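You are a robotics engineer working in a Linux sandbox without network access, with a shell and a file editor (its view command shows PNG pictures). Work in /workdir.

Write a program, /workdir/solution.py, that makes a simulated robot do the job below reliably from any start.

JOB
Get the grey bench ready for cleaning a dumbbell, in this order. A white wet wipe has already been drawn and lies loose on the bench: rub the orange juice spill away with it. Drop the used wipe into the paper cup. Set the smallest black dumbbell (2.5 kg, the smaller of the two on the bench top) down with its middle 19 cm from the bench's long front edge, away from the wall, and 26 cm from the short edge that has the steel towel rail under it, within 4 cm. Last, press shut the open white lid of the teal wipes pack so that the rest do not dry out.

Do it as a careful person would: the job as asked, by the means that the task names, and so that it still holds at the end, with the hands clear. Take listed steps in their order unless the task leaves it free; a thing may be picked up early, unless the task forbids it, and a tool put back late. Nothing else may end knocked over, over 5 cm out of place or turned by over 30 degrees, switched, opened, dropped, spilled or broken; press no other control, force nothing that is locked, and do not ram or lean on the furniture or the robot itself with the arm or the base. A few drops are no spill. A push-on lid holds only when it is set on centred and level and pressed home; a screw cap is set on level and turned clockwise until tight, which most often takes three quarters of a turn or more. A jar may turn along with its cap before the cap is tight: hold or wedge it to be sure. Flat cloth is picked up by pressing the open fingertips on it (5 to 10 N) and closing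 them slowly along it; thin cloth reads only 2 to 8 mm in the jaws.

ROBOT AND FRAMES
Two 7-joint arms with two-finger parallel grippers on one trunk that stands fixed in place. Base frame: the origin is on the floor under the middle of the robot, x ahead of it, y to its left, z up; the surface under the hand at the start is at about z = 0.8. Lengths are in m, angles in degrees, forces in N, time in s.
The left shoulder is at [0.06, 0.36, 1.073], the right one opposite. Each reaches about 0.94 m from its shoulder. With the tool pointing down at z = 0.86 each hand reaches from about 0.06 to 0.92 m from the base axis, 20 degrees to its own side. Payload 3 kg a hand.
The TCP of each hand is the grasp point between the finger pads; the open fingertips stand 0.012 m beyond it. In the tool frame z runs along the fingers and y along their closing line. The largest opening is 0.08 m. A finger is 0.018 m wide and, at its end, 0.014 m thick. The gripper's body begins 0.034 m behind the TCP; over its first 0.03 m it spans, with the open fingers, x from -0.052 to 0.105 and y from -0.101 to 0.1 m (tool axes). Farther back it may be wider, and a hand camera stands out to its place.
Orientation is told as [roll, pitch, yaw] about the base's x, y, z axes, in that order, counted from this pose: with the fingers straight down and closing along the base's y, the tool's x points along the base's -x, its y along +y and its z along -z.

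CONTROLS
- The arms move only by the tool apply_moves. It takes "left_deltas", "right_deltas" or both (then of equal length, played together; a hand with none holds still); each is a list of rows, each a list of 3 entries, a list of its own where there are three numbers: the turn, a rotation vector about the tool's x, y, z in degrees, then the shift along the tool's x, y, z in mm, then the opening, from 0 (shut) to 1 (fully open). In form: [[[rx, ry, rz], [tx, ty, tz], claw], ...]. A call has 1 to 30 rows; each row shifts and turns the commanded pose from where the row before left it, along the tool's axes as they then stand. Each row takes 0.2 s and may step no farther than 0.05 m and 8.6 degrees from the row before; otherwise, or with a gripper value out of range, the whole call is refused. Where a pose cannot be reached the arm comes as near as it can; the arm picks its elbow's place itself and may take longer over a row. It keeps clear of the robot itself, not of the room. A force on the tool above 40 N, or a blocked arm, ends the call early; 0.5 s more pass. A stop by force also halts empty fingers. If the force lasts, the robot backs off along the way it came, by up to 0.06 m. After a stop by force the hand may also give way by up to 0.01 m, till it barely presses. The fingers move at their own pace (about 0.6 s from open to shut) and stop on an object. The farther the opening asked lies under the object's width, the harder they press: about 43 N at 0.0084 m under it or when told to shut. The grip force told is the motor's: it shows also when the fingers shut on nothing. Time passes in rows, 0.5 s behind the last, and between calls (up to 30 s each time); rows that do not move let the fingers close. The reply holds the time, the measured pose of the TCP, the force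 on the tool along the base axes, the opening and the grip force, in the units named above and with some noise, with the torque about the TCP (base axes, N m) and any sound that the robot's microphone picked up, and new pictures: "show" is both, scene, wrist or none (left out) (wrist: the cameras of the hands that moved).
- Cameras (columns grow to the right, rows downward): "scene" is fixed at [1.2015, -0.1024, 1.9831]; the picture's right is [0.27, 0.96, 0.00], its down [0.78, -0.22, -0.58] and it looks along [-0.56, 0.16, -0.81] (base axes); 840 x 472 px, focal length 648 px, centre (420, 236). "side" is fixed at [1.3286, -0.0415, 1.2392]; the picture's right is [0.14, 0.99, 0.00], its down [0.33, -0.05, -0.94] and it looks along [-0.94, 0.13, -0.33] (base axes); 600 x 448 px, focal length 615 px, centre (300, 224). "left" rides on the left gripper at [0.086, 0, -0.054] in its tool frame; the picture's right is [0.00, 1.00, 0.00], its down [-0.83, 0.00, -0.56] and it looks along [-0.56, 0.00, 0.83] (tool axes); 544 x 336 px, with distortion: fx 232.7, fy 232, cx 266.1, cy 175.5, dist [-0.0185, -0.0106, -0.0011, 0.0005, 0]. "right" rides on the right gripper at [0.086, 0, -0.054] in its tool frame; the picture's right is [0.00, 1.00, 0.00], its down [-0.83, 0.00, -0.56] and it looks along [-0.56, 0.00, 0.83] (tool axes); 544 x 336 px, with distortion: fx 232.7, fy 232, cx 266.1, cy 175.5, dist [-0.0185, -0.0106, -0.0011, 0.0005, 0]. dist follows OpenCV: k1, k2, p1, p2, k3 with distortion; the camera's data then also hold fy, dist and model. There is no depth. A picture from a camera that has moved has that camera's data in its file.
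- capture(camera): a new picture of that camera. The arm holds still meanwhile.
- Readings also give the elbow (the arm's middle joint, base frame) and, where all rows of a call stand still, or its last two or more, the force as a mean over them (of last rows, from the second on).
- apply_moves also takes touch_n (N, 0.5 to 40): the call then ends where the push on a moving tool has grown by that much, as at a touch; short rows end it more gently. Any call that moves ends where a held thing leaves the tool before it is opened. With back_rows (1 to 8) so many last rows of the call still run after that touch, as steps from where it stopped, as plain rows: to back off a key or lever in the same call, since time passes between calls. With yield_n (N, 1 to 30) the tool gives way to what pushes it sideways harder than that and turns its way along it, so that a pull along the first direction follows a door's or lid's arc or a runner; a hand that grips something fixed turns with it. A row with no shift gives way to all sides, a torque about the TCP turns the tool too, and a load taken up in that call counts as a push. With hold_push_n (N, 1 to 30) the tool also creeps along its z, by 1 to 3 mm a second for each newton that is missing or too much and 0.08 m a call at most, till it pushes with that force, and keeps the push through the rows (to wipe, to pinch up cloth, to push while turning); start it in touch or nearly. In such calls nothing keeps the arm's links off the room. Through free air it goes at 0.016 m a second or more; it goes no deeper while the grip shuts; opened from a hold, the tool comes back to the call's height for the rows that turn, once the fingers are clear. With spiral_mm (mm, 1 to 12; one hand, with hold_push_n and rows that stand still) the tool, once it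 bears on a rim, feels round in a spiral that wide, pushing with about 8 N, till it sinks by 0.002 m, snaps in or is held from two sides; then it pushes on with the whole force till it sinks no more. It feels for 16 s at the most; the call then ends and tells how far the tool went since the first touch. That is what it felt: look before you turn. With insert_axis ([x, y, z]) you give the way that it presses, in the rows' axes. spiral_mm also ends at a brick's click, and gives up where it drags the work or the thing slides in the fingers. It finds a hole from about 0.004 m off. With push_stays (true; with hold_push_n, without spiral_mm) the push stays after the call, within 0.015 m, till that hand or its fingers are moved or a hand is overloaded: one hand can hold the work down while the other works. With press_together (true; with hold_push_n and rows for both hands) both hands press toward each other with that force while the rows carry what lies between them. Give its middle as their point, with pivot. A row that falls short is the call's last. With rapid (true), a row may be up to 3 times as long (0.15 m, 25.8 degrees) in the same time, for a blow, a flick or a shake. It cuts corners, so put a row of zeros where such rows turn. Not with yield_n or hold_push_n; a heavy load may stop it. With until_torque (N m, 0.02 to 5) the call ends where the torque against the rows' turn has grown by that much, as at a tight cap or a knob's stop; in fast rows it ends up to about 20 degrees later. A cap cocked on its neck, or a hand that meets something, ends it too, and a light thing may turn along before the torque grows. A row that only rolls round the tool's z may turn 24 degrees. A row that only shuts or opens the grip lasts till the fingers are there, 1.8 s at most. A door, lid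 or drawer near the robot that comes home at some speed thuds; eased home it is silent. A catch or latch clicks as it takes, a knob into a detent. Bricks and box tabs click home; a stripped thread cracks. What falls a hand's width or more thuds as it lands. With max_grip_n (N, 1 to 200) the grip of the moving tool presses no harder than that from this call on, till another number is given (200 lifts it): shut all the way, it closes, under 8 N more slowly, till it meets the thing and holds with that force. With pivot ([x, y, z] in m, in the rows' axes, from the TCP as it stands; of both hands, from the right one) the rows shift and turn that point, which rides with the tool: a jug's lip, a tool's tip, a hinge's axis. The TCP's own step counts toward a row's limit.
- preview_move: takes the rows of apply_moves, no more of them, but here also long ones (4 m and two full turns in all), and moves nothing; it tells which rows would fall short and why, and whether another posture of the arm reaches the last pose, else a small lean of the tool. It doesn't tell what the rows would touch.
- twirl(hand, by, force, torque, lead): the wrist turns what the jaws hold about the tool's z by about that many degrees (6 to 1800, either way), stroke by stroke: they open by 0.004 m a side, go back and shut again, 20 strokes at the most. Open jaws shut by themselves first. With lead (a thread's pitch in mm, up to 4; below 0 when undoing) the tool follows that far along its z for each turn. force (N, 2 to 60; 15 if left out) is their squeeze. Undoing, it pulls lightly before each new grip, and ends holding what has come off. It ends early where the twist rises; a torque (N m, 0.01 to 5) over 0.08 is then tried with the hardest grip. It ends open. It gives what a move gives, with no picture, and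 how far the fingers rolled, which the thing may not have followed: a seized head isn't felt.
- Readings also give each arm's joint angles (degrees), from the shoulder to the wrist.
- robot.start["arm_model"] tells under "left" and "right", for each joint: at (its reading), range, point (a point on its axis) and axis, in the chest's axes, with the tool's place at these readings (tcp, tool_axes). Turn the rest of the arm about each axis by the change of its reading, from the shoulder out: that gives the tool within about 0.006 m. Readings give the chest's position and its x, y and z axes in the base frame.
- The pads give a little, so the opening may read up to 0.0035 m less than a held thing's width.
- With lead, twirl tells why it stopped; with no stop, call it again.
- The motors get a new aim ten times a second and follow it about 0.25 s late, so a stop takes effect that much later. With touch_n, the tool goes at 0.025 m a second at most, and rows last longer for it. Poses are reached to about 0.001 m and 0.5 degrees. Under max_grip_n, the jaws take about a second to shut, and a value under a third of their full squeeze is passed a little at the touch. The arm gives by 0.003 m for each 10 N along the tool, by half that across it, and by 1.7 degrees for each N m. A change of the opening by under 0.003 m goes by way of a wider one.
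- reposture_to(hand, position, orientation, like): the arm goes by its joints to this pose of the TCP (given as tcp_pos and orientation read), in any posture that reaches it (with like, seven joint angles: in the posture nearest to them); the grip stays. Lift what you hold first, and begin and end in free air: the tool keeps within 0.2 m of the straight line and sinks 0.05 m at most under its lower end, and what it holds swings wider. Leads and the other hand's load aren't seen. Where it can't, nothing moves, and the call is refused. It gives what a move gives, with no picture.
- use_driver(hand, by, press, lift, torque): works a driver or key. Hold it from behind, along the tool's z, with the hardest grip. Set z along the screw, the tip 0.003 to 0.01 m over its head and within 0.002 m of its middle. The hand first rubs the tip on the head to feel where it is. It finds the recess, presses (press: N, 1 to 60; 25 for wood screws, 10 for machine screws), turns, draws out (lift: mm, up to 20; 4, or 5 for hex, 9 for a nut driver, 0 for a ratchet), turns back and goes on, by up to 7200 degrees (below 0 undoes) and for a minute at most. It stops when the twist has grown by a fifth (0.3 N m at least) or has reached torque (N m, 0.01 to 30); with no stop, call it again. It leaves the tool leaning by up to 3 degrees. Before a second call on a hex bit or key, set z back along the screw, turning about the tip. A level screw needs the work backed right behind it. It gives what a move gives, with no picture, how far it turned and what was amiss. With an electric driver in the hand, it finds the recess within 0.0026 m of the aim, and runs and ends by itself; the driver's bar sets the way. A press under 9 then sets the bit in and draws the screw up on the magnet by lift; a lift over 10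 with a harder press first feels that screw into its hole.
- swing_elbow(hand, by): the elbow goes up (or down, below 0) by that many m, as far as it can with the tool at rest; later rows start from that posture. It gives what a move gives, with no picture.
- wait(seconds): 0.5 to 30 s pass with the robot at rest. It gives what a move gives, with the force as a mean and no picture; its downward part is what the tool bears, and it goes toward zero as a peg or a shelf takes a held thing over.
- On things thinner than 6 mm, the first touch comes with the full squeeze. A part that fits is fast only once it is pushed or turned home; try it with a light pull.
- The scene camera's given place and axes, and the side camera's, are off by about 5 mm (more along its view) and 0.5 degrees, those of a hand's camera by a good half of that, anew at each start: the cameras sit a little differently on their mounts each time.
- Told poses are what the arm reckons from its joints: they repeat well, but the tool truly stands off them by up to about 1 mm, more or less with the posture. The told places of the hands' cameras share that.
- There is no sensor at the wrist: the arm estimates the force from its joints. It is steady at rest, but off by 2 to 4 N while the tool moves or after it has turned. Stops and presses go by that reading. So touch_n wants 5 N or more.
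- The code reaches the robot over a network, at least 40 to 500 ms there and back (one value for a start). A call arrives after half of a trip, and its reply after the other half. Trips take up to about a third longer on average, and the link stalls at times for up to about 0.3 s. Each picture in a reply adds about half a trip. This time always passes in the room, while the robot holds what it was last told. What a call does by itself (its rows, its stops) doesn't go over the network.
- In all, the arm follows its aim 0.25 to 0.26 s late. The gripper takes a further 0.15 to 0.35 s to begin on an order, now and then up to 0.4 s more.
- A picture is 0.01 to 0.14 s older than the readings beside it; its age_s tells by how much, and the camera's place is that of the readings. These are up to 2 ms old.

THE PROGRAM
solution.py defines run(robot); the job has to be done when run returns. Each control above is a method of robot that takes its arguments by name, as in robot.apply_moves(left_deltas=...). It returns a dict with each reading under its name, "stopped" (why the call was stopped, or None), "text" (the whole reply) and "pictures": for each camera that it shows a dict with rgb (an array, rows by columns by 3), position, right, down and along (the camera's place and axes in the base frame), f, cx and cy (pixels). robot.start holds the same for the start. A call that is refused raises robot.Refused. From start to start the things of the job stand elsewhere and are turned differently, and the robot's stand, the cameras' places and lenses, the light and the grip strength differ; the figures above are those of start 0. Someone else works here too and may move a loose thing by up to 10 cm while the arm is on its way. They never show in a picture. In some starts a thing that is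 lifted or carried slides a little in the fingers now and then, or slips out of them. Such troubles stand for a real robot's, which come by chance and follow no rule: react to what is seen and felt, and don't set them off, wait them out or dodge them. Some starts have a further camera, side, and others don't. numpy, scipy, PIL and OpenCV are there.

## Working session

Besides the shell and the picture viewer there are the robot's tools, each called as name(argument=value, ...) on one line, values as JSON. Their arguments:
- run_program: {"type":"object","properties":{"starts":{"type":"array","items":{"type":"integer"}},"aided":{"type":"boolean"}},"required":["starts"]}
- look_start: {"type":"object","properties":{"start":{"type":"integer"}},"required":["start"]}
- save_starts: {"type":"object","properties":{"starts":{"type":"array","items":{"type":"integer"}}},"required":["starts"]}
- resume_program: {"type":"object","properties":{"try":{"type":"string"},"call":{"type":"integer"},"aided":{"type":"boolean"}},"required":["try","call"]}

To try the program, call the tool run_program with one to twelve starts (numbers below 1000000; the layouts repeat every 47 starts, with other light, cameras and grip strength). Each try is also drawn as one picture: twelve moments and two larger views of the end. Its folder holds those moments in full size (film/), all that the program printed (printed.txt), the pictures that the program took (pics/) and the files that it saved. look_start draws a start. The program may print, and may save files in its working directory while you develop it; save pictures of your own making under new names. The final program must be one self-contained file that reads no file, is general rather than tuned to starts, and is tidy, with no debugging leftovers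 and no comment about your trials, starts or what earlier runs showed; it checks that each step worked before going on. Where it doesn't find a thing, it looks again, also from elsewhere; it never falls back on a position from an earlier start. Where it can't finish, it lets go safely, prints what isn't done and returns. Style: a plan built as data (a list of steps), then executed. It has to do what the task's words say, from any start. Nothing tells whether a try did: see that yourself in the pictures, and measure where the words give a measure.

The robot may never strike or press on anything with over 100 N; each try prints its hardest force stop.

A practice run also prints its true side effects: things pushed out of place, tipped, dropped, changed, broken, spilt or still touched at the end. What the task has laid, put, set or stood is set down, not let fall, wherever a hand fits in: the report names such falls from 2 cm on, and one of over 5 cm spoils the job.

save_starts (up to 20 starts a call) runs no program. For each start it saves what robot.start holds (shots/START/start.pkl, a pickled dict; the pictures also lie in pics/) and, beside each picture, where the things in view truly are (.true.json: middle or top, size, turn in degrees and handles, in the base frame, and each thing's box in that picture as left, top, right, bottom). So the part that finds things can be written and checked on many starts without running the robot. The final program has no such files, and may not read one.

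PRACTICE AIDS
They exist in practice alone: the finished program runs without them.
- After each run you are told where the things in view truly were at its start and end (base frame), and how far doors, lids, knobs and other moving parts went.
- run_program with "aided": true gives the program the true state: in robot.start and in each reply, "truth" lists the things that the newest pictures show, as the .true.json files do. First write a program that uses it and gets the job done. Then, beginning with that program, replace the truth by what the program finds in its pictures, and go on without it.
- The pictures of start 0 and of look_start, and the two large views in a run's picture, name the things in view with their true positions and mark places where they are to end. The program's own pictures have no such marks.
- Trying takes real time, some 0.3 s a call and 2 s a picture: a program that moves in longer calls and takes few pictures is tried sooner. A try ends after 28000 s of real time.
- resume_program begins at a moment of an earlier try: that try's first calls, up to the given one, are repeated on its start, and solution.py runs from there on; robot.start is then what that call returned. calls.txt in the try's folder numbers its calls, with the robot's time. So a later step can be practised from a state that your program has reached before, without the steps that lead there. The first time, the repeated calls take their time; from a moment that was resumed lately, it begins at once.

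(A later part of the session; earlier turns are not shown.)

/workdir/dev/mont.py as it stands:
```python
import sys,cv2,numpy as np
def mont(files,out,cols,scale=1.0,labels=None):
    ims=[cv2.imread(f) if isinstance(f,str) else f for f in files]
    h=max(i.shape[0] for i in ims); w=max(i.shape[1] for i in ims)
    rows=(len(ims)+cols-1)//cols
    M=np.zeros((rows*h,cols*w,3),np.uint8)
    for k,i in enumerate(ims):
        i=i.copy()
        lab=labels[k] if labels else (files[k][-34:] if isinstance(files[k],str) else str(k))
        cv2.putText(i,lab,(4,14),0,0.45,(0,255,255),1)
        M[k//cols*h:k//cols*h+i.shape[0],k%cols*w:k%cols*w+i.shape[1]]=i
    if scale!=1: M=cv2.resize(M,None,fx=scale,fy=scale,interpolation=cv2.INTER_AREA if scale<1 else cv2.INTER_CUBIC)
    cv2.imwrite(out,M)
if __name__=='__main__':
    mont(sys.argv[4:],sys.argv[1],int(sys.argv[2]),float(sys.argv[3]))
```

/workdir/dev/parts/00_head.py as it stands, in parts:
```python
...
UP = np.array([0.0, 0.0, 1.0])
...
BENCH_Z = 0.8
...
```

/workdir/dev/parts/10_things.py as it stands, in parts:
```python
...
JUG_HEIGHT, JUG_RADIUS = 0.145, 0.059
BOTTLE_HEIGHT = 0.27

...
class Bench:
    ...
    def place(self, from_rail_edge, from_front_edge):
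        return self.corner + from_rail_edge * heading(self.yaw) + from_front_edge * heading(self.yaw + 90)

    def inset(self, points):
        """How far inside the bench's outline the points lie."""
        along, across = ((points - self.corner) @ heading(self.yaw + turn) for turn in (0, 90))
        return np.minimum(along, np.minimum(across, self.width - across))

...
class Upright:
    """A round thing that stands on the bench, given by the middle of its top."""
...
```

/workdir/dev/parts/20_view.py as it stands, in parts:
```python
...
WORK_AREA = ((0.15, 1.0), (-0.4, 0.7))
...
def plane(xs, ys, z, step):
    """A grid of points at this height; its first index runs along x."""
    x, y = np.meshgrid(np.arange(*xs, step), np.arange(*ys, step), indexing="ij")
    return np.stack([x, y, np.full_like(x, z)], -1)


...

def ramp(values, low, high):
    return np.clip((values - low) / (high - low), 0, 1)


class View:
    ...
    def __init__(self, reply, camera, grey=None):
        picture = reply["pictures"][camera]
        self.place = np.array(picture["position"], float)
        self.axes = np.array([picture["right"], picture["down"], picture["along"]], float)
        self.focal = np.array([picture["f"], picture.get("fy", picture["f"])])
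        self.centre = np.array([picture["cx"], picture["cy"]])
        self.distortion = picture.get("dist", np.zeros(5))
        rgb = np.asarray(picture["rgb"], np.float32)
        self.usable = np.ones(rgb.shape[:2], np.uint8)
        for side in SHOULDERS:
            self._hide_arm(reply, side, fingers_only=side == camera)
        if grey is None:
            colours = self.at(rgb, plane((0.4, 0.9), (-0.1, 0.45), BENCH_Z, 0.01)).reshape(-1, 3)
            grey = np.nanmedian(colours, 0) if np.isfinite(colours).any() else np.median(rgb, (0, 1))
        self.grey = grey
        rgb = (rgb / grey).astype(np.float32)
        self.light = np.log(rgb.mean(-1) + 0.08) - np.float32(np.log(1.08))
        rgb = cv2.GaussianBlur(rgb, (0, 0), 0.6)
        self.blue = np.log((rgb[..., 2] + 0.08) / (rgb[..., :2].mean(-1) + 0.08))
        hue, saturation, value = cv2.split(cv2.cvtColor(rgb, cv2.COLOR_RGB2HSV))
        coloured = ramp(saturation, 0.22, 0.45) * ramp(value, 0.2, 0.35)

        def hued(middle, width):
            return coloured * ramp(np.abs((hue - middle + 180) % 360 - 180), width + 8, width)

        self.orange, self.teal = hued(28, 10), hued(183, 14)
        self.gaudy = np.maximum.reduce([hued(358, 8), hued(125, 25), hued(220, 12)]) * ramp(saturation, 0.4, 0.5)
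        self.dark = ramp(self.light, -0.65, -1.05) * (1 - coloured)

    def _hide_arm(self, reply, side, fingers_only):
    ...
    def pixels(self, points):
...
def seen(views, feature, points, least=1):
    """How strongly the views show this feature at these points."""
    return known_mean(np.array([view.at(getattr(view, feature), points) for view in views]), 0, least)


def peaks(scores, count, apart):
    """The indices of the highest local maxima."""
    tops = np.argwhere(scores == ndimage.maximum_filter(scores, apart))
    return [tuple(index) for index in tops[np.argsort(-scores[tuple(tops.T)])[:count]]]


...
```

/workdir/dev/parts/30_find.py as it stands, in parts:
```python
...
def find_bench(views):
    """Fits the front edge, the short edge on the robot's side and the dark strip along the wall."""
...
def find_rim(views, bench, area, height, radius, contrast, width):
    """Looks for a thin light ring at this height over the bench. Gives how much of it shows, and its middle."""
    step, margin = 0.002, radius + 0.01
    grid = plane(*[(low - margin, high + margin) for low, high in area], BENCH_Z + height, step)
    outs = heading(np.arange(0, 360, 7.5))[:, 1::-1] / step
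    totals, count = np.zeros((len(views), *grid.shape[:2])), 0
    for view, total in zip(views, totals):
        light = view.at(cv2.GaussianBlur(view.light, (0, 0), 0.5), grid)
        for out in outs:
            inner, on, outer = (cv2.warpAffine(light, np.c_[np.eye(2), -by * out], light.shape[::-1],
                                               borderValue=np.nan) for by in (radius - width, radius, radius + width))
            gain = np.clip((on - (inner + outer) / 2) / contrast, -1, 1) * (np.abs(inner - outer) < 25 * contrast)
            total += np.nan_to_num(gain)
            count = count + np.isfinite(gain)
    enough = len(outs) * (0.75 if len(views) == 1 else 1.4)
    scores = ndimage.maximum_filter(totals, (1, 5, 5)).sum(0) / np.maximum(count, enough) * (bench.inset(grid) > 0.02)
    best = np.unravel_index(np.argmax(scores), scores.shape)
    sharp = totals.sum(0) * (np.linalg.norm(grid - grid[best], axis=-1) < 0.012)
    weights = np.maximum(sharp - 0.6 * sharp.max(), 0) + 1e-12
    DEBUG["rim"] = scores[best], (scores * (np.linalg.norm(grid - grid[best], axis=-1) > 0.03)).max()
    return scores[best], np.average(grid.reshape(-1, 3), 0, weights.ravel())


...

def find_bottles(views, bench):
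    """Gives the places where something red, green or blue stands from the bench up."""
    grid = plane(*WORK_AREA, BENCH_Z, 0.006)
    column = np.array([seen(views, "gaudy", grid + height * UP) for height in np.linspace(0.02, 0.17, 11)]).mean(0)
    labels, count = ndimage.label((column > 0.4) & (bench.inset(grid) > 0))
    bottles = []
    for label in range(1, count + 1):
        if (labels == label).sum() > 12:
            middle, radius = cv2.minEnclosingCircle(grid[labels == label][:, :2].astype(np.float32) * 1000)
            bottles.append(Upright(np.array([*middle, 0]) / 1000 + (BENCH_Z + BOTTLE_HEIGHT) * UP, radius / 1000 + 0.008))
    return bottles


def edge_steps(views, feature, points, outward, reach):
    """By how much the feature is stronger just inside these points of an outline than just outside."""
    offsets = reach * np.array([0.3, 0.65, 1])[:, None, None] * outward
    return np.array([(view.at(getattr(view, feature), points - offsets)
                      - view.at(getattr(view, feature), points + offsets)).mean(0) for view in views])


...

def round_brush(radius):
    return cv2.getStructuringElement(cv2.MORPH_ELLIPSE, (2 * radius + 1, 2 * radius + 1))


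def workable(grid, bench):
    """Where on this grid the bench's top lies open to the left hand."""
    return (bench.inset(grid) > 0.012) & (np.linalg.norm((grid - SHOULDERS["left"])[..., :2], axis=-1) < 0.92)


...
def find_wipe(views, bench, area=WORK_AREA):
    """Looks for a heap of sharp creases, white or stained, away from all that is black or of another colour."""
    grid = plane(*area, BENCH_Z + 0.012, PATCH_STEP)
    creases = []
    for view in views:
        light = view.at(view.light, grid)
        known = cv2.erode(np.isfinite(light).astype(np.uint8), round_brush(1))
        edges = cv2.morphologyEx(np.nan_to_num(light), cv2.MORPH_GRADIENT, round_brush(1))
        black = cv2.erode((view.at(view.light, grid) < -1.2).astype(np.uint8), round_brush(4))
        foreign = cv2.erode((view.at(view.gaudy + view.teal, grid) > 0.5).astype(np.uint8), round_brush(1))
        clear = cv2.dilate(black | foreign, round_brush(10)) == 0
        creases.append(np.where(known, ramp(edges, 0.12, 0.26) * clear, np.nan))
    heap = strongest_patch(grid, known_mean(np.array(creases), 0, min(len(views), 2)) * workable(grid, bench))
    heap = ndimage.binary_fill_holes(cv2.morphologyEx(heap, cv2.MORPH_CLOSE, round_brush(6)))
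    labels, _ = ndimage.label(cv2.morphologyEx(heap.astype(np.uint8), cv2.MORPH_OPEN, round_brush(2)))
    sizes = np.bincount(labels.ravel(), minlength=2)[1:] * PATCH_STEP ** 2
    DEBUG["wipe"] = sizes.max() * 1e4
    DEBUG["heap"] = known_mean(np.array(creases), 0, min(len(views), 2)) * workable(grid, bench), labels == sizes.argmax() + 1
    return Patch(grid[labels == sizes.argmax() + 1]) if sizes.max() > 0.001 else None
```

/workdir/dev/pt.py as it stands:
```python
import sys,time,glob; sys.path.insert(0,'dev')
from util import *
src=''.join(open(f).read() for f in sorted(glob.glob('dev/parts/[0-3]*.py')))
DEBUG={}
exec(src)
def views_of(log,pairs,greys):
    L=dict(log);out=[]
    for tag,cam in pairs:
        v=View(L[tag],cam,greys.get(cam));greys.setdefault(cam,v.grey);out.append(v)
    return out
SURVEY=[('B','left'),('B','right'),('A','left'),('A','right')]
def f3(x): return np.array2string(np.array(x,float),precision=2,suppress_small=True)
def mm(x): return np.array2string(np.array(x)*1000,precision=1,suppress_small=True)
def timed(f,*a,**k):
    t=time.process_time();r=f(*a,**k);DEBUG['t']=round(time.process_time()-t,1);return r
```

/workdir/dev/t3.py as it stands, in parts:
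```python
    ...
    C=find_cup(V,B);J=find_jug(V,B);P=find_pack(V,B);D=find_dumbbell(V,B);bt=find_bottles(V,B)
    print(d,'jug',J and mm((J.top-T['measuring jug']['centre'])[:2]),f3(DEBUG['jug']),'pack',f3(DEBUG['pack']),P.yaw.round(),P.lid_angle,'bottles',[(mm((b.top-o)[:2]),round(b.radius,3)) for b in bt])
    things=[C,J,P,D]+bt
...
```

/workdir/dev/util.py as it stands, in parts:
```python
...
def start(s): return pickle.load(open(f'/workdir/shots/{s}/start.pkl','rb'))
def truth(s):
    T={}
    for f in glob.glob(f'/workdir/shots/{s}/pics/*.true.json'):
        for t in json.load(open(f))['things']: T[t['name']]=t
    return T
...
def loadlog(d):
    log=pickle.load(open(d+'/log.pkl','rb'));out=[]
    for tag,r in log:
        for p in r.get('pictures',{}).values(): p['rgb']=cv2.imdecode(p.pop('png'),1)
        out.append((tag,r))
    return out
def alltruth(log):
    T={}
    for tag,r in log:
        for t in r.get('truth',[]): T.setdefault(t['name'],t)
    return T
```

View /workdir/view/a.png

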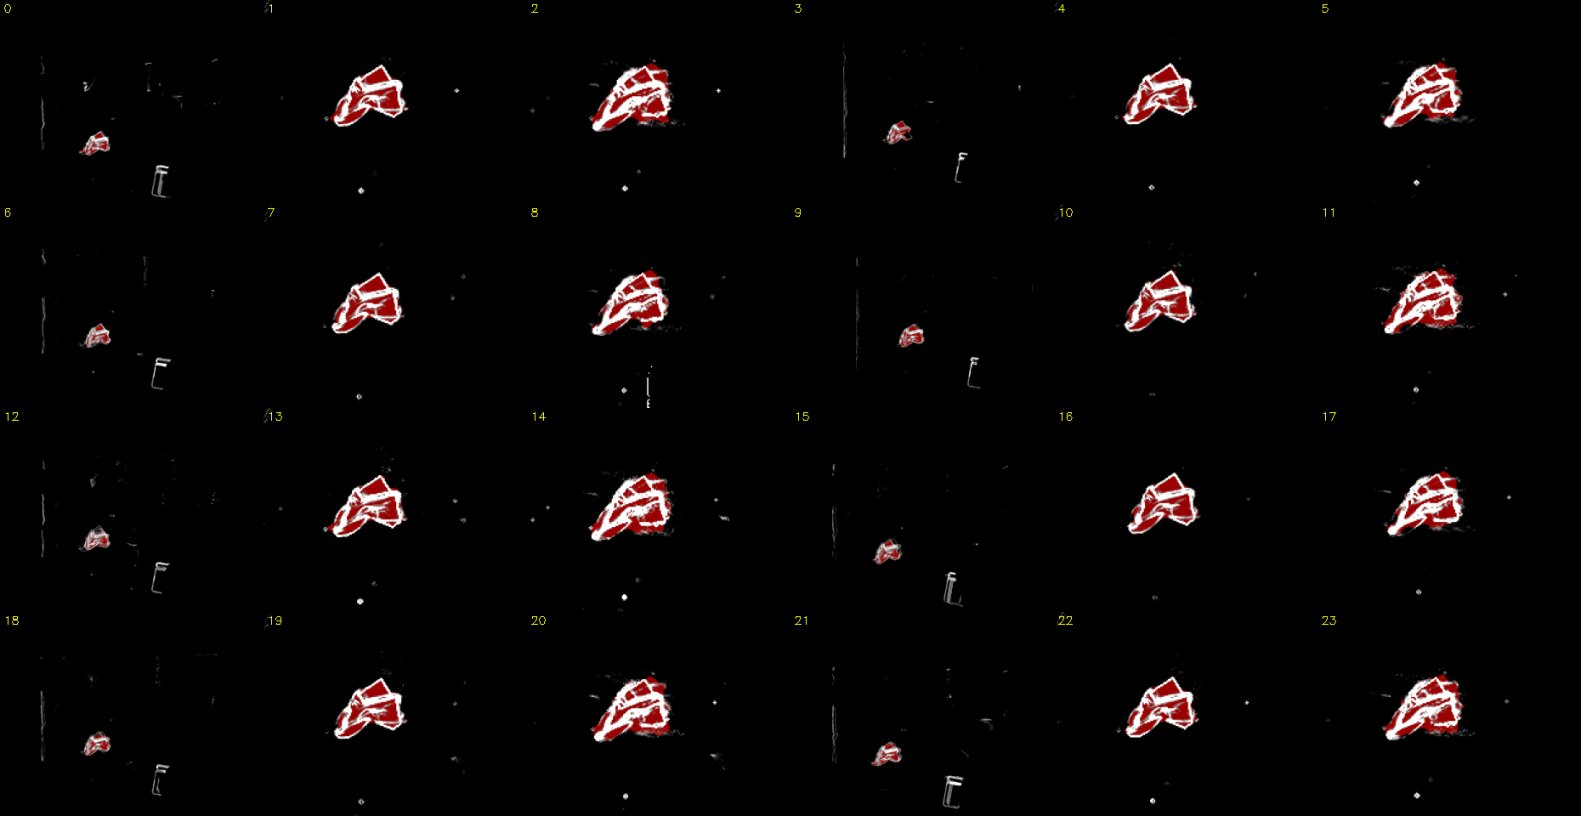

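```bash
cd /workdir; python3 - <<'EOF'
p='dev/parts/30_find.py';s=open(p).read()
a=s.index('def find_bottles');b=s.index('def edge_steps')
s=s[:a]+'''def find_bottles(views, bench):
    """Looks for columns of red, green or blue that stand on the bench."""
    step = 0.006
    grid = plane(*WORK_AREA, BENCH_Z, step)
    column = np.mean([seen(views, "gaudy", grid + height * UP) for height in np.linspace(0.005, 0.24, 16)], 0)
    column = cv2.GaussianBlur(column * (bench.inset(grid) > 0), (0, 0), 0.018 / step)
    DEBUG["bottles"] = [column[index] for index in peaks(column, 4, 15)]
    return [Upright(grid[index] + BOTTLE_HEIGHT * UP, BOTTLE_RADIUS) for index in peaks(column, 4, 15)
            if column[index] > 0.3]


'''+s[b:]
s=s.replace('view.gaudy + view.teal','view.foreign')
open(p,'w').write(s)
p='dev/parts/10_things.py';s=open(p).read()
s=s.replace('BOTTLE_HEIGHT = 0.27','BOTTLE_HEIGHT, BOTTLE_RADIUS = 0.27, 0.05');open(p,'w').write(s)
p='dev/parts/20_view.py';s=open(p).read()
s=s.replace('''        self.dark =''','''        self.foreign = np.maximum(self.gaudy, hued(125, 72))
        self.dark =''');open(p,'w').write(s)
EOF
sed -i 's/for b in bt\])/for b in bt],f3(DEBUG["bottles"]))/' dev/t3.py; python3 dev/t3.py | grep -v -e 'wipe high' -e juice -e 'wipe low'; python3 - <<'EOF'
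import sys;sys.path.insert(0,'dev')
from util import *
for s in range(20):
    T=truth(s);b=T['cleaning bench top']['top'];o=np.array([b[0]-.7,b[1]-.38]);st=start(s)
    c=np.array(T['paper cup']['centre'][:2]) if 'paper cup' in T else np.zeros(2)
    print(s,o.round(2),'cup',(c-o).round(3),'reach',np.hypot(*(c-[.06,.36])).round(3),'L',np.round(st['left_tcp_pos'],2),'R',np.round(st['right_tcp_pos'],2),np.round(st['left_orientation']))
print({k:v for k,v in truth(0).items() if 'spray' in k or 'sports' in k})
EOF
```

```text
runs/007_start1 jug [-11.4  -1.5] 0.55 pack [0.57 1.  ] 90.0 125 bottles [('[626.8 674.2]', 0.05), ('[404.8 686.2]', 0.05)] [0.56 0.52 0.02 0.01]
   wipe survey ('[-4.4  8. ]', '[-48.6  43.4]', '[-64.  52.]') 68.4 0.3
runs/007_start12 jug [-19.1  -3.9] 0.72 pack [0.6 1. ] 90.0 125 bottles [('[403.1 698.6]', 0.05), ('[595.1 650.6]', 0.05)] [0.62 0.35 0.   0.  ]
   wipe survey ('[-3.6  3.9]', '[-45.4  42.6]', '[-43.9  50.1]') 55.28 0.2
runs/007_start15 jug [-9.3 -7.8] 0.7 pack [0.56 0.95] 90.0 125 bottles [('[401.6 682.1]', 0.05), ('[617.6 670.1]', 0.05)] [0.62 0.59 0.02 0.  ]
   wipe survey ('[-6.7 14. ]', '[-46.3  43.7]', '[-48.  50.]') 62.08 0.3
runs/007_start18 jug [-15.6  -6.3] 0.84 pack [0.65 1.  ] 90.0 125 bottles [('[399.  687.8]', 0.05)] [0.61 0.15 0.   0.  ]
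   wipe survey ('[-4.8 10.1]', '[-46.2  41.8]', '[-49.9  49.9]') 65.12 0.2
runs/007_start19 jug [-10.2  -3.7] 0.52 pack [0.62 1.  ] 90.0 125 bottles [('[414.6 685.5]', 0.05), ('[624.6 667.5]', 0.05)] [0.63 0.61 0.05 0.01]
   wipe survey ('[-5.6 10.1]', '[-45.4  38.6]', '[-50.1  51.9]') 59.12 0.2
runs/007_start54 jug [-15.    0.7] 0.63 pack [0.56 0.99] 91.0 125 bottles [('[625.5 679.8]', 0.05), ('[409.5 697.8]', 0.05)] [0.57 0.52 0.   0.  ]
   wipe survey ('[-3.   9.4]', '[-46.  44.]', '[-51.4  54.2]') 65.84 0.2
runs/007_start56 jug [-13.4  -5.4] 0.72 pack [0.66 1.  ] 91.0 125 bottles [('[409.3 703.8]', 0.05), ('[613.3 679.8]', 0.05)] [0.64 0.6  0.04 0.01]
   wipe survey ('[-3.8 10.7]', '[-41.2  42.8]', '[-52.6  53.3]') 64.76 0.2
runs/007_start8 jug [-15.3  -2.3] 0.56 pack [0.62 1.  ] 90.0 125 bottles [('[629.9 674. ]', 0.05), ('[407.9 692. ]', 0.05)] [0.58 0.52 0.01 0.  ]
   wipe survey ('[-11.3   9.4]', '[-47.7  44.3]', '[-57.4  54.6]') 68.72 0.3
0 [ 0.32 -0.19] cup [0.508 0.391] reach 0.784 L [0.51 0.32 1.15] R [ 0.66 -0.16  1.13] [ 0.  0. -0.]
1 [ 0.37 -0.24] cup [0.242 0.546] reach 0.555 L [0.57 0.35 1.19] R [ 0.59 -0.1   1.18] [0. 0. 0.]
2 [ 0.27 -0.24] cup [0.34  0.502] reach 0.559 L [0.53 0.35 1.2 ] R [ 0.64 -0.21  1.15] [0. 0. 0.]
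3 [ 0.37 -0.24] cup [0.328 0.56 ] reach 0.639 L [0.57 0.35 1.22] R [ 0.66 -0.2   1.17] [0. 0. 0.]
4 [ 0.37 -0.24] cup [0.28  0.591] reach 0.59 L [0.52 0.32 1.2 ] R [ 0.66 -0.17  1.18] [0. 0. 0.]
5 [ 0.32 -0.24] cup [0.392 0.513] reach 0.658 L [0.46 0.35 1.19] R [ 0.64 -0.18  1.2 ] [0. 0. 0.]
6 [ 0.32 -0.19] cup [0.473 0.337] reach 0.763 L [0.42 0.33 1.13] R [ 0.48 -0.04  1.19] [0. 0. 0.]
7 [ 0.37 -0.24] cup [0.404 0.586] reach 0.714 L [0.52 0.37 1.16] R [ 0.64 -0.2   1.17] [0. 0. 0.]
8 [ 0.37 -0.24] cup [0.29  0.624] reach 0.6 L [0.47 0.27 1.13] R [ 0.56 -0.16  1.19] [ 0.  0. -0.]
9 [ 0.32 -0.24] cup [0.508 0.347] reach 0.809 L [0.52 0.34 1.13] R [ 0.67 -0.19  1.14] [0. 0. 0.]
10 [ 0.32 -0.24] cup [0.343 0.517] reach 0.609 L [0.55 0.33 1.2 ] R [ 0.65 -0.11  1.13] [0. 0. 0.]
11 [ 0.37 -0.24] cup [0.343 0.448] reach 0.67 L [0.56 0.37 1.17] R [ 0.48 -0.09  1.22] [0. 0. 0.]
12 [ 0.32 -0.19] cup [0.311 0.359] reach 0.602 L [0.46 0.3  1.17] R [ 0.52 -0.03  1.14] [ 0.  0. -0.]
13 [ 0.27 -0.24] cup [0.552 0.373] reach 0.795 L [0.58 0.35 1.19] R [ 0.6  -0.24  1.18] [ 0. -0. -0.]
14 [ 0.32 -0.24] cup [0.363 0.41 ] reach 0.651 L [0.56 0.39 1.19] R [ 0.54 -0.09  1.18] [0. 0. 0.]
15 [ 0.32 -0.24] cup [0.505 0.393] reach 0.793 L [0.51 0.29 1.21] R [ 0.66 -0.22  1.18] [0. 0. 0.]
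16 [ 0.32 -0.24] cup [0.47  0.376] reach 0.764 L [0.53 0.34 1.17] R [ 0.62 -0.13  1.21] [0. 0. 0.]
17 [ 0.37 -0.19] cup [0.321 0.509] reach 0.632 L [0.46 0.4  1.23] R [ 0.57 -0.14  1.15] [-0.  0.  0.]
18 [ 0.32 -0.14] cup [0.185 0.561] reach 0.449 L [0.42 0.36 1.22] R [ 0.48 -0.05  1.17] [-0. -0.  0.]
19 [ 0.32 -0.24] cup [0.45  0.364] reach 0.748 L [0.53 0.3  1.15] R [ 0.61 -0.09  1.13] [0. 0. 0.]
{'sports drink bottle': {'name': 'sports drink bottle', 'centre': [0.72, 0.5, 0.917], 'size': [0.066, 0.066, 0.235], 'yaw': 0.0, 'tilt': 0, 'foot_top_z': [0.8, 1.035], 'box': [336, 167, 399, 243]}, 'spray bottle trigger': {'name': 'spray bottle trigger', 'centre': [0.88, 0.433, 1.025], 'handles': [[0.88, 0.426, 1.02]], 'moves': 'turns', 'axis': [1.0, 0.0, 0.0], 'pivot': [0.88, 0.437, 1.048], 'now': -0.0, 'shut_open': [0.0, 20.0], 'box': [326, 310, 339, 340]}}
```

```bash
cd /workdir; python3 - <<'EOF'
p='dev/parts/30_find.py';s=open(p).read()
s=s.replace('''np.linspace(0.005, 0.24, 16)], 0)
''','''np.linspace(0.005, 0.17, 12)], 0)
    column -= 0.7 * seen(views, "gaudy", grid - 0.05 * UP)
''').replace("red, green or blue that stand on the bench.","red, green or blue that begin at the bench's top.")
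open(p,'w').write(s)
EOF
python3 dev/t3.py | grep bottles | cut -d' ' -f1,10-
```

```text
runs/007_start1  ] 90.0 125 bottles [('[626.8 674.2]', 0.05), ('[398.8 686.2]', 0.05)] [0.71 0.66 0.02 0.  ]
runs/007_start12 ] 90.0 125 bottles [('[397.1 692.6]', 0.05), ('[553.1 632.6]', 0.05)] [0.64 0.43 0.04 0.  ]
runs/007_start15 125 bottles [('[623.6 670.1]', 0.05), ('[395.6 682.1]', 0.05)] [0.79 0.64 0.03 0.  ]
runs/007_start18  ] 90.0 125 bottles [('[393.  681.8]', 0.05)] [0.65 0.21 0.   0.  ]
runs/007_start19  ] 90.0 125 bottles [('[636.6 673.5]', 0.05), ('[402.6 679.5]', 0.05)] [0.78 0.65 0.07 0.  ]
runs/007_start54 [0.56 0.99] 91.0 125 bottles [('[625.5 679.8]', 0.05), ('[397.5 691.8]', 0.05)] [0.73 0.65 0.01 0.  ]
runs/007_start56  ] 91.0 125 bottles [('[619.3 685.8]', 0.05), ('[397.3 691.8]', 0.05)] [0.78 0.64 0.06 0.  ]
runs/007_start8  ] 90.0 125 bottles [('[629.9 674. ]', 0.05), ('[407.9 692. ]', 0.05)] [0.74 0.68 0.   0.  ]
```

```bash
cd /workdir; cat dev/base0.py; cat runs/003_start0/printed.txt | cut -c1-260 | head -60
```

```text
import numpy as np, cv2, pickle
from scipy.spatial.transform import Rotation as Rot
np.set_printoptions(precision=4,suppress=True,linewidth=200)
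DOWN=np.diag([-1.,1,-1])
def rot(roll=0,pitch=0,yaw=0): return Rot.from_euler('xyz',[roll,pitch,yaw],degrees=True).as_matrix()@DOWN
class Hand:
    def __init__(s,robot,side):
        s.robot=robot;s.side=side;s.take(robot.start);s.claw=min(1,s.width/0.08)
    def take(s,r):
        s.last=r;s.p=np.array(r[s.side+'_tcp_pos']);s.R=rot(*r[s.side+'_orientation']);s.width=r[s.side+'_width'];s.F=np.array(r[s.side+'_contact_force'])
    def rows(s,way,step=0.04,turn=8):
        p,R=s.p,s.R;out=[]
        for w in way:
            q=np.array(w[0],float);Q=w[1] if len(w)>1 and w[1] is not None else R
            rv=Rot.from_matrix(R.T@Q).as_rotvec(degrees=True)
            n=max(1,int(np.ceil(max(np.linalg.norm(q-p)/step,np.linalg.norm(rv)/turn))))
            for i in range(n):
                out.append([(rv/n).tolist(),(R.T@(q-p)/n*1000).tolist(),s.claw])
                R=R@Rot.from_rotvec(rv/n,degrees=True).as_matrix()
            p,R=q,Q
        return out
    def send(s,rows,tag='',**kw):
        for i in range(0,len(rows),30):
            r=s.robot.apply_moves(**{s.side+'_deltas':rows[i:i+30]},**kw);s.take(r)
            print(f"{tag} t={r['time']} {s.side} p={s.p} o={r[s.side+'_orientation']} F={s.F} T={r[s.side+'_torque']} w={s.width} g={r[s.side+'_finger_force']} stop={str(r['stopped'])[:75]}",{k:v for k,v in r.items() if not k.startswith(('left','right','chest','stopped')) and k not in('text','pictures','time','stopped','truth')})
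            if r['stopped']: break
        return r
    def go(s,p,R=None,step=0.04,turn=8,tag='',**kw):
        return s.send(s.rows([(p,R)],step,turn),tag+f' ->{np.array(p)}',**kw)
    def grip(s,claw,n=4,**kw):
        s.claw=claw;return s.send([[[0,0,0],[0,0,0],claw]]*n,'grip',**kw)
def things(r): return {t['name']:t for t in r['truth']}
CAM=np.array([0.086,0,-0.054]); ALONG=np.array([-0.5616,0,0.8274])
def eye_pose(eye,target,yaw=None):
    a=np.array(target,float)-eye;a/=np.linalg.norm(a)
    if yaw is None: yaw=np.degrees(np.arctan2(a[1],a[0]))
    R=rot(0,0,yaw);b=R@ALONG;ax=np.cross(b,a);ang=np.arctan2(np.linalg.norm(ax),b@a)
    R=Rot.from_rotvec(ax/max(np.linalg.norm(ax),1e-9)*ang).as_matrix()@R
    return np.array(eye)-R@CAM,R
 ->[ 0.4656 -0.0845  1.0895] t=1.8 right p=[ 0.4649 -0.0846  1.0898] o=[3.4, 30.9, 2.8] F=[0.5 0.4 2.6] T=[-0.03, -0.22, 0.17] w=0.0799 g=0.1 stop=None {}
 ->[0.5226 0.31   1.0931] t=3.3 left p=[0.5219 0.31   1.0939] o=[-0.1, 26.8, -0.1] F=[-1.4 -1.2  2.6] T=[-0.1, -0.33, -0.08] w=0.0799 g=0.0 stop=None {}
left hand would fall short: row 1 (row 1: the arm is stretched; short by 0.243 m and 0.0 degrees; no clear posture reaches the last pose from here)
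 ->[ 0.5703 -0.1931  0.9618] t=6.6 right p=[ 0.5707 -0.1929  0.9612] o=[0.2, -33.1, 72.4] F=[ 1.3  0.7 -1.4] T=[-0.15, 0.46, 0.28] w=0.0799 g=0.1 stop=None {}
 ->[0.705 0.044 1.1  ] t=9.1 left p=[0.7065 0.0455 1.0995] o=[0.2, 0.0, 0.3] F=[-1.   0.   1.3] T=[-0.23, -0.17, -0.04] w=0.0799 g=0.1 stop=None {}
 ->[0.705 0.044 0.92 ] t=10.7 left p=[0.7056 0.0429 0.9198] o=[-0.1, -0.3, -0.3] F=[-1.4 -2.5  0.2] T=[0.19, -0.18, -0.08] w=0.0799 g=0.0 stop=None {}
 ->[0.705 0.044 0.85 ] t=11.9 left p=[0.7036 0.0441 0.8494] o=[0.0, -0.2, -0.3] F=[-0.5  0.2  0.1] T=[-0.11, -0.14, 0.03] w=0.0799 g=0.0 stop=None {}
 ->[0.705 0.044 0.8  ] t=14.5 left p=[0.7047 0.0439 0.8133] o=[0.0, -0.2, -0.3] F=[ 0.6 -0.6  0.5] T=[0.18, 0.27, -0.02] w=0.0799 g=0.0 stop=stopped in row 9 (left hand): the force on the tool changed by as much as was asked; the commanded pose now lies on the
time: 14.5
left_tcp_pos: [0.7047, 0.0439, 0.8133]
left_orientation: [0.0, -0.2, -0.3]
left_contact_force: [0.6, -0.6, 0.5]
left_torque: [0.18, 0.27, -0.02]
left_width: 0.0799
left_finger_force: 0.0
left_joint angles: [18.8, 49.0, 9.1, 84.1, -9.5, 47.4, 31.0]
left_elbow: [0.3321, 0.253, 1.2191]
right_tcp_pos: [0.5705, -0.1928, 0.9612]
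right_orientation: [0.2, -33.1, 72.4]
right_contact_force: [0.8, -0.3, -0.5]
right_torque: [-0.03, 0.28, 0.25]
right_width: 0.0799
right_finger_force: 0.1
right_joint angles: [11.3, 3.2, 2.8, 136.2, 54.6, 34.7, -102.9]
right_elbow: [0.157, -0.3362, 1.384]
left joints allow a turn about the tool's z of: [260.0, -110.0]
chest position: [0.0001, -0.0, 1.0729]
chest axes: [[1.0, 0.0, 0.0], [0.0, 1.0, 0.0], [0.0, 0.0, 1.0]]
stopped in row 9 (left hand): the force on the tool changed by as much as was asked; the commanded pose now lies on the row's line, as far along as the tool got
 ->[0.7047 0.0439 0.8163] t=15.6 left p=[0.7044 0.0439 0.8165] o=[0.0, -0.2, -0.3] F=[ 0.8 -0.2  0. ] T=[0.2, 0.15, 0.03] w=0.0799 g=0.1 stop=None {}
time: 15.6
left_tcp_pos: [0.7044, 0.0439, 0.8165]
left_orientation: [0.0, -0.2, -0.3]
left_contact_force: [0.8, -0.2, 0.0]
left_torque: [0.2, 0.15, 0.03]
left_width: 0.0799
left_finger_force: 0.1
left_joint angles: [18.8, 48.6, 9.2, 84.3, -9.5, 47.6, 31.0]
left_elbow: [0.3311, 0.2539, 1.2209]
right_tcp_pos: [0.5705, -0.1928, 0.9612]
right_orientation: [0.2, -33.1, 72.4]
right_contact_force: [0.8, 0.2, 0.1]
right_torque: [-0.09, 0.27, 0.21]
right_width: 0.0799
right_finger_force: 0.0
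right_joint angles: [11.3, 3.3, 2.8, 136.2, 54.6, 34.7, -102.9]
right_elbow: [0.157, -0.3362, 1.384]
left joints allow a turn about the tool's z of: [260.0, -110.0]
chest position: [0.0001, -0.0, 1.0729]
chest axes: [[1.0, 0.0, 0.0], [0.0, 1.0, 0.0], [0.0, 0.0, 1.0]]
 t=30.0 left p=[0.7044 0.0439 0.8165] o=[-0.1, -0.2, -0.3] F=[ 0.7 -0.1  0.4] T=[0.11, 0.21, -0.09] w=0.0032 g=43.1 stop=None {}
grip t=31.4 left p=[0.7044 0.0439 0.8165] o=[-0.1, -0.2, -0.3] F=[ 0.9 -0.3  0.2] T=[0.16, 0.23, -0.05] w=0.0032 g=43.1 stop=None {}
 ->[0.7044 0.0439 0.9165] t=33.7 left p=[0.7044 0.0441 0.9162] o=[0.0, -0.2, -0.3] F=[ 0.4 -2.4 -0.4] T=[0.3, 0.17, 0.03] w=0.0032 g=43.3 stop=None {}
taken {'name': 'drawn wet wipe', 'centre': [0.707, 0.046, 0.912], 'corners': [[0.745, 0.061, 0.903], [0.679, 0.073, 0.909], [0.655, 0.054, 0.897], [0.734, 0.032, 0.921]], 'top_z': 0.937, 'own_corners': [[0.676, 0.046, 0.905], [0.716, 0.043, 0.903], [0.745, 0.0
 ->[ 0.587  -0.002   0.9162] t=35.9 left p=[ 0.588  -0.0017  0.9176] o=[0.0, 0.0, -0.3] F=[ 0.  -0.7 -0.3] T=[0.14, -0.05, -0.15] w=0.0032 g=42.8 stop=None {}
 ->[ 0.587 -0.002  0.8  ] t=41.2 left p=[ 0.5891 -0.0029  0.8153] o=[0.0, 0.0, -0.3] F=[-0.4 -0.8  1.2] T=[0.04, 0.09, 0.02] w=0.0032 g=43.0 stop=stopped in row 23 (left hand): the force on the tool changed by as much as was asked; the commanded pose now lies 
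 ->[ 0.5891 -0.0029  0.9153] t=43.4 left p=[ 0.5877 -0.0025  0.9151] o=[0.0, 0.1, -0.3] F=[-1.4  1.  -0.6] T=[-0.2, 0.2, 0.12] w=0.0032 g=43.1 stop=None {}
taken {'name': 'drawn wet wipe', 'centre': [0.59, -0.002, 0.91], 'corners': [[0.618, -0.015, 0.92], [0.626, 0.014, 0.896], [0.561, 0.024, 0.901], [0.547, -0.016, 0.886]], 'top_z': 0.936, 'own_corners': [[0.559, -0.003, 0.903], [0.599, -0.004, 0.902], [0.626, 0
```

```bash
cd /workdir; cat > dev/t4.py <<'EOF'
exec(open('dev/pt.py').read())
from mont import mont
ims=[]
for d in ['runs/007_start1','runs/007_start19','runs/007_start18']:
    log=loadlog(d);T=alltruth(log);g={};V=views_of(log,SURVEY,g);L=dict(log)
    B=find_bench(V)
    for v,(tag,cam) in list(zip(V,SURVEY))[:2]:
        im=L[tag]['pictures'][cam]['rgb'][:,:,::-1].copy()
        im2=(np.dstack([v.gaudy,v.foreign,1-v.usable])*255).astype(np.uint8)
        for x,c in((0.56,(0,255,255)),(0.625,(0,0,255))):
            for p in v.pixels(B.place(x,0.66)+np.linspace(0,0.17,6)[:,None]*UP): cv2.circle(im,tuple(int(x) for x in p),2,c,-1);cv2.circle(im2,tuple(int(x) for x in p),2,c,-1)
        ims+=[im[130:,250:],im2[130:,250:]]
mont(ims,'view/a.png',4,1.3)
EOF
python3 dev/t4.py
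```

```text
(no output)
```

View /workdir/view/a.png

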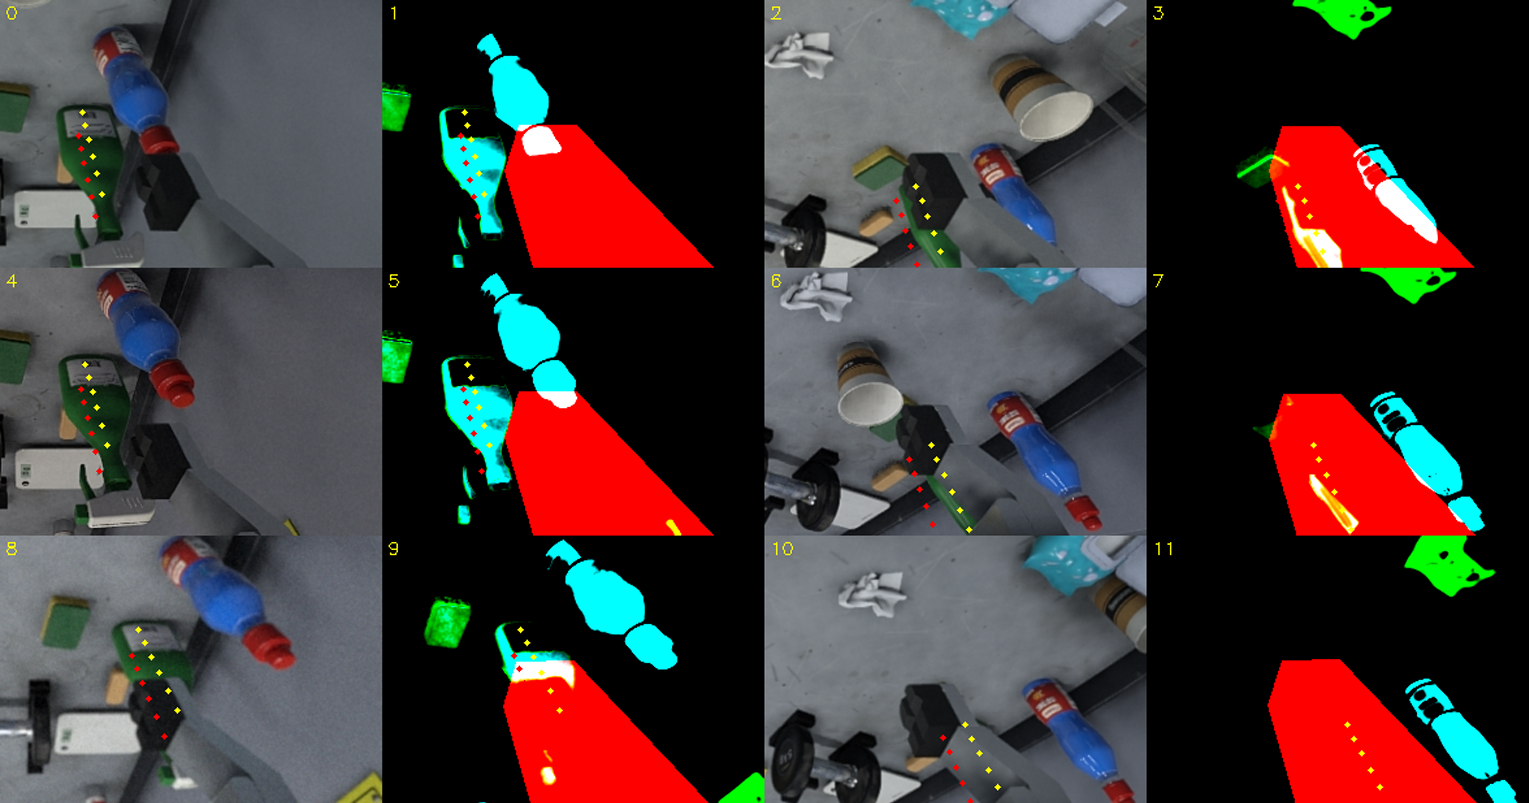

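```bash
cd /workdir; tail -3 runs/007_start1/printed.txt | cut -c1-400; grep -h -o "heard[^}]*" runs/006_start0/printed.txt | head -3
python3 - <<'EOF'
p='dev/parts/30_find.py';s=open(p).read()
a=s.index('def round_brush');b=s.index('def workable')
s=s[:a]+s[b:]
s=s.replace("enough = len(outs) * (0.75 if len(views) == 1 else 1.4)","enough = len(outs) * (0.6 if len(views) == 1 else 1.4)")
open(p,'w').write(s)
p='dev/parts/20_view.py';s=open(p).read()
s=s.replace('''def ramp(''','''def round_brush(radius):
    return cv2.getStructuringElement(cv2.MORPH_ELLIPSE, (2 * radius + 1, 2 * radius + 1))


def ramp(''')
s=s.replace('''        self.gaudy = np.maximum.reduce([hued(358, 8), hued(125, 25), hued(220, 12)]) * ramp(saturation, 0.4, 0.5)
''','''        gaudy = np.maximum.reduce([hued(358, 8), hued(125, 25), hued(220, 12)]) * ramp(saturation, 0.4, 0.5)
        self.gaudy = cv2.morphologyEx(gaudy, cv2.MORPH_CLOSE, round_brush(15))
''').replace("np.maximum(self.gaudy, hued(125, 72))","np.maximum(gaudy, hued(125, 72))")
open(p,'w').write(s)
EOF
python3 dev/t3.py | grep bottles | cut -c1-200
```

```text
wipe high 15.8 None {'drawn wet': [0.755, -0.006, 0.812], 'paper cup': [0.612, 0.306, 0.856], 'short two': [0.451, -0.105, 0.854], 'rack wipe': [0.49, 0.193, 0.88], 'wipes pac': [0.49, 0.133, 0.823]}
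wipe low 17.4 None {'drawn wet': [0.755, -0.006, 0.812], 'paper cup': [0.612, 0.306, 0.856], 'short two': [0.451, -0.105, 0.854], 'rack wipe': [0.49, 0.193, 0.88], 'wipes pac': [0.49, 0.133, 0.823]}
{'stopped': None, 'text': 'every row is in reach', 'every row is in reach': '', 'truth': [{'name': 'drawn wet wipe', 'centre': [0.755, -0.006, 0.812], 'corners': [[0.784, -0.042, 0.825], [0.787, 0.042, 0.8], [0.703, 0.021, 0.8], [0.725, -0.022, 0.805]], 'top_z': 0.838, 'own_corners': [[0.722, -0.017, 0.811], [0.765, -0.044, 0.804], [0.787, 0.042, 0.8], [0.703, 0.021, 0.8]], 'lies_open': 0.25}, {'n
heard': 'click'
runs/007_start1 jug [-11.4  -1.5] 0.55 pack [0.57 1.  ] 90.0 125 bottles [('[398.8 686.2]', 0.05), ('[626.8 674.2]', 0.05)] [0.73 0.72 0.05 0.  ]
runs/007_start12 jug [-19.1  -3.9] 0.72 pack [0.6 1. ] 90.0 125 bottles [('[397.1 686.6]', 0.05), ('[553.1 632.6]', 0.05)] [0.76 0.46 0.08 0.  ]
runs/007_start15 jug [-9.3 -7.8] 0.7 pack [0.56 0.95] 90.0 125 bottles [('[629.6 670.1]', 0.05), ('[395.6 676.1]', 0.05)] [0.84 0.75 0.07 0.  ]
runs/007_start18 jug [-15.6  -6.3] 0.84 pack [0.65 1.  ] 90.0 125 bottles [('[393.  681.8]', 0.05)] [0.79 0.24 0.1  0.  ]
runs/007_start19 jug None 0. pack [0.62 1.  ] 90.0 125 bottles [('[402.6 673.5]', 0.05), ('[636.6 673.5]', 0.05), ('[570.6 643.5]', 0.05)] [0.76 0.74 0.68 0.15]Traceback (most recent call last):
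  File "/workdir/dev/t3.py", line 10, in <module>
    ju=timed(find_juice,[v.without(things) for v in V],B);print('   juice',mm(ju.middle-o),mm(ju.span(0)),mm(ju.span(90)),f3(DEBUG['juice']),DEBUG['t'])
                         ~~~~~~~~~^^^^^^^^
  File "<string>", line 300, in without
AttributeError: 'NoneType' object has no attribute 'solids'
```

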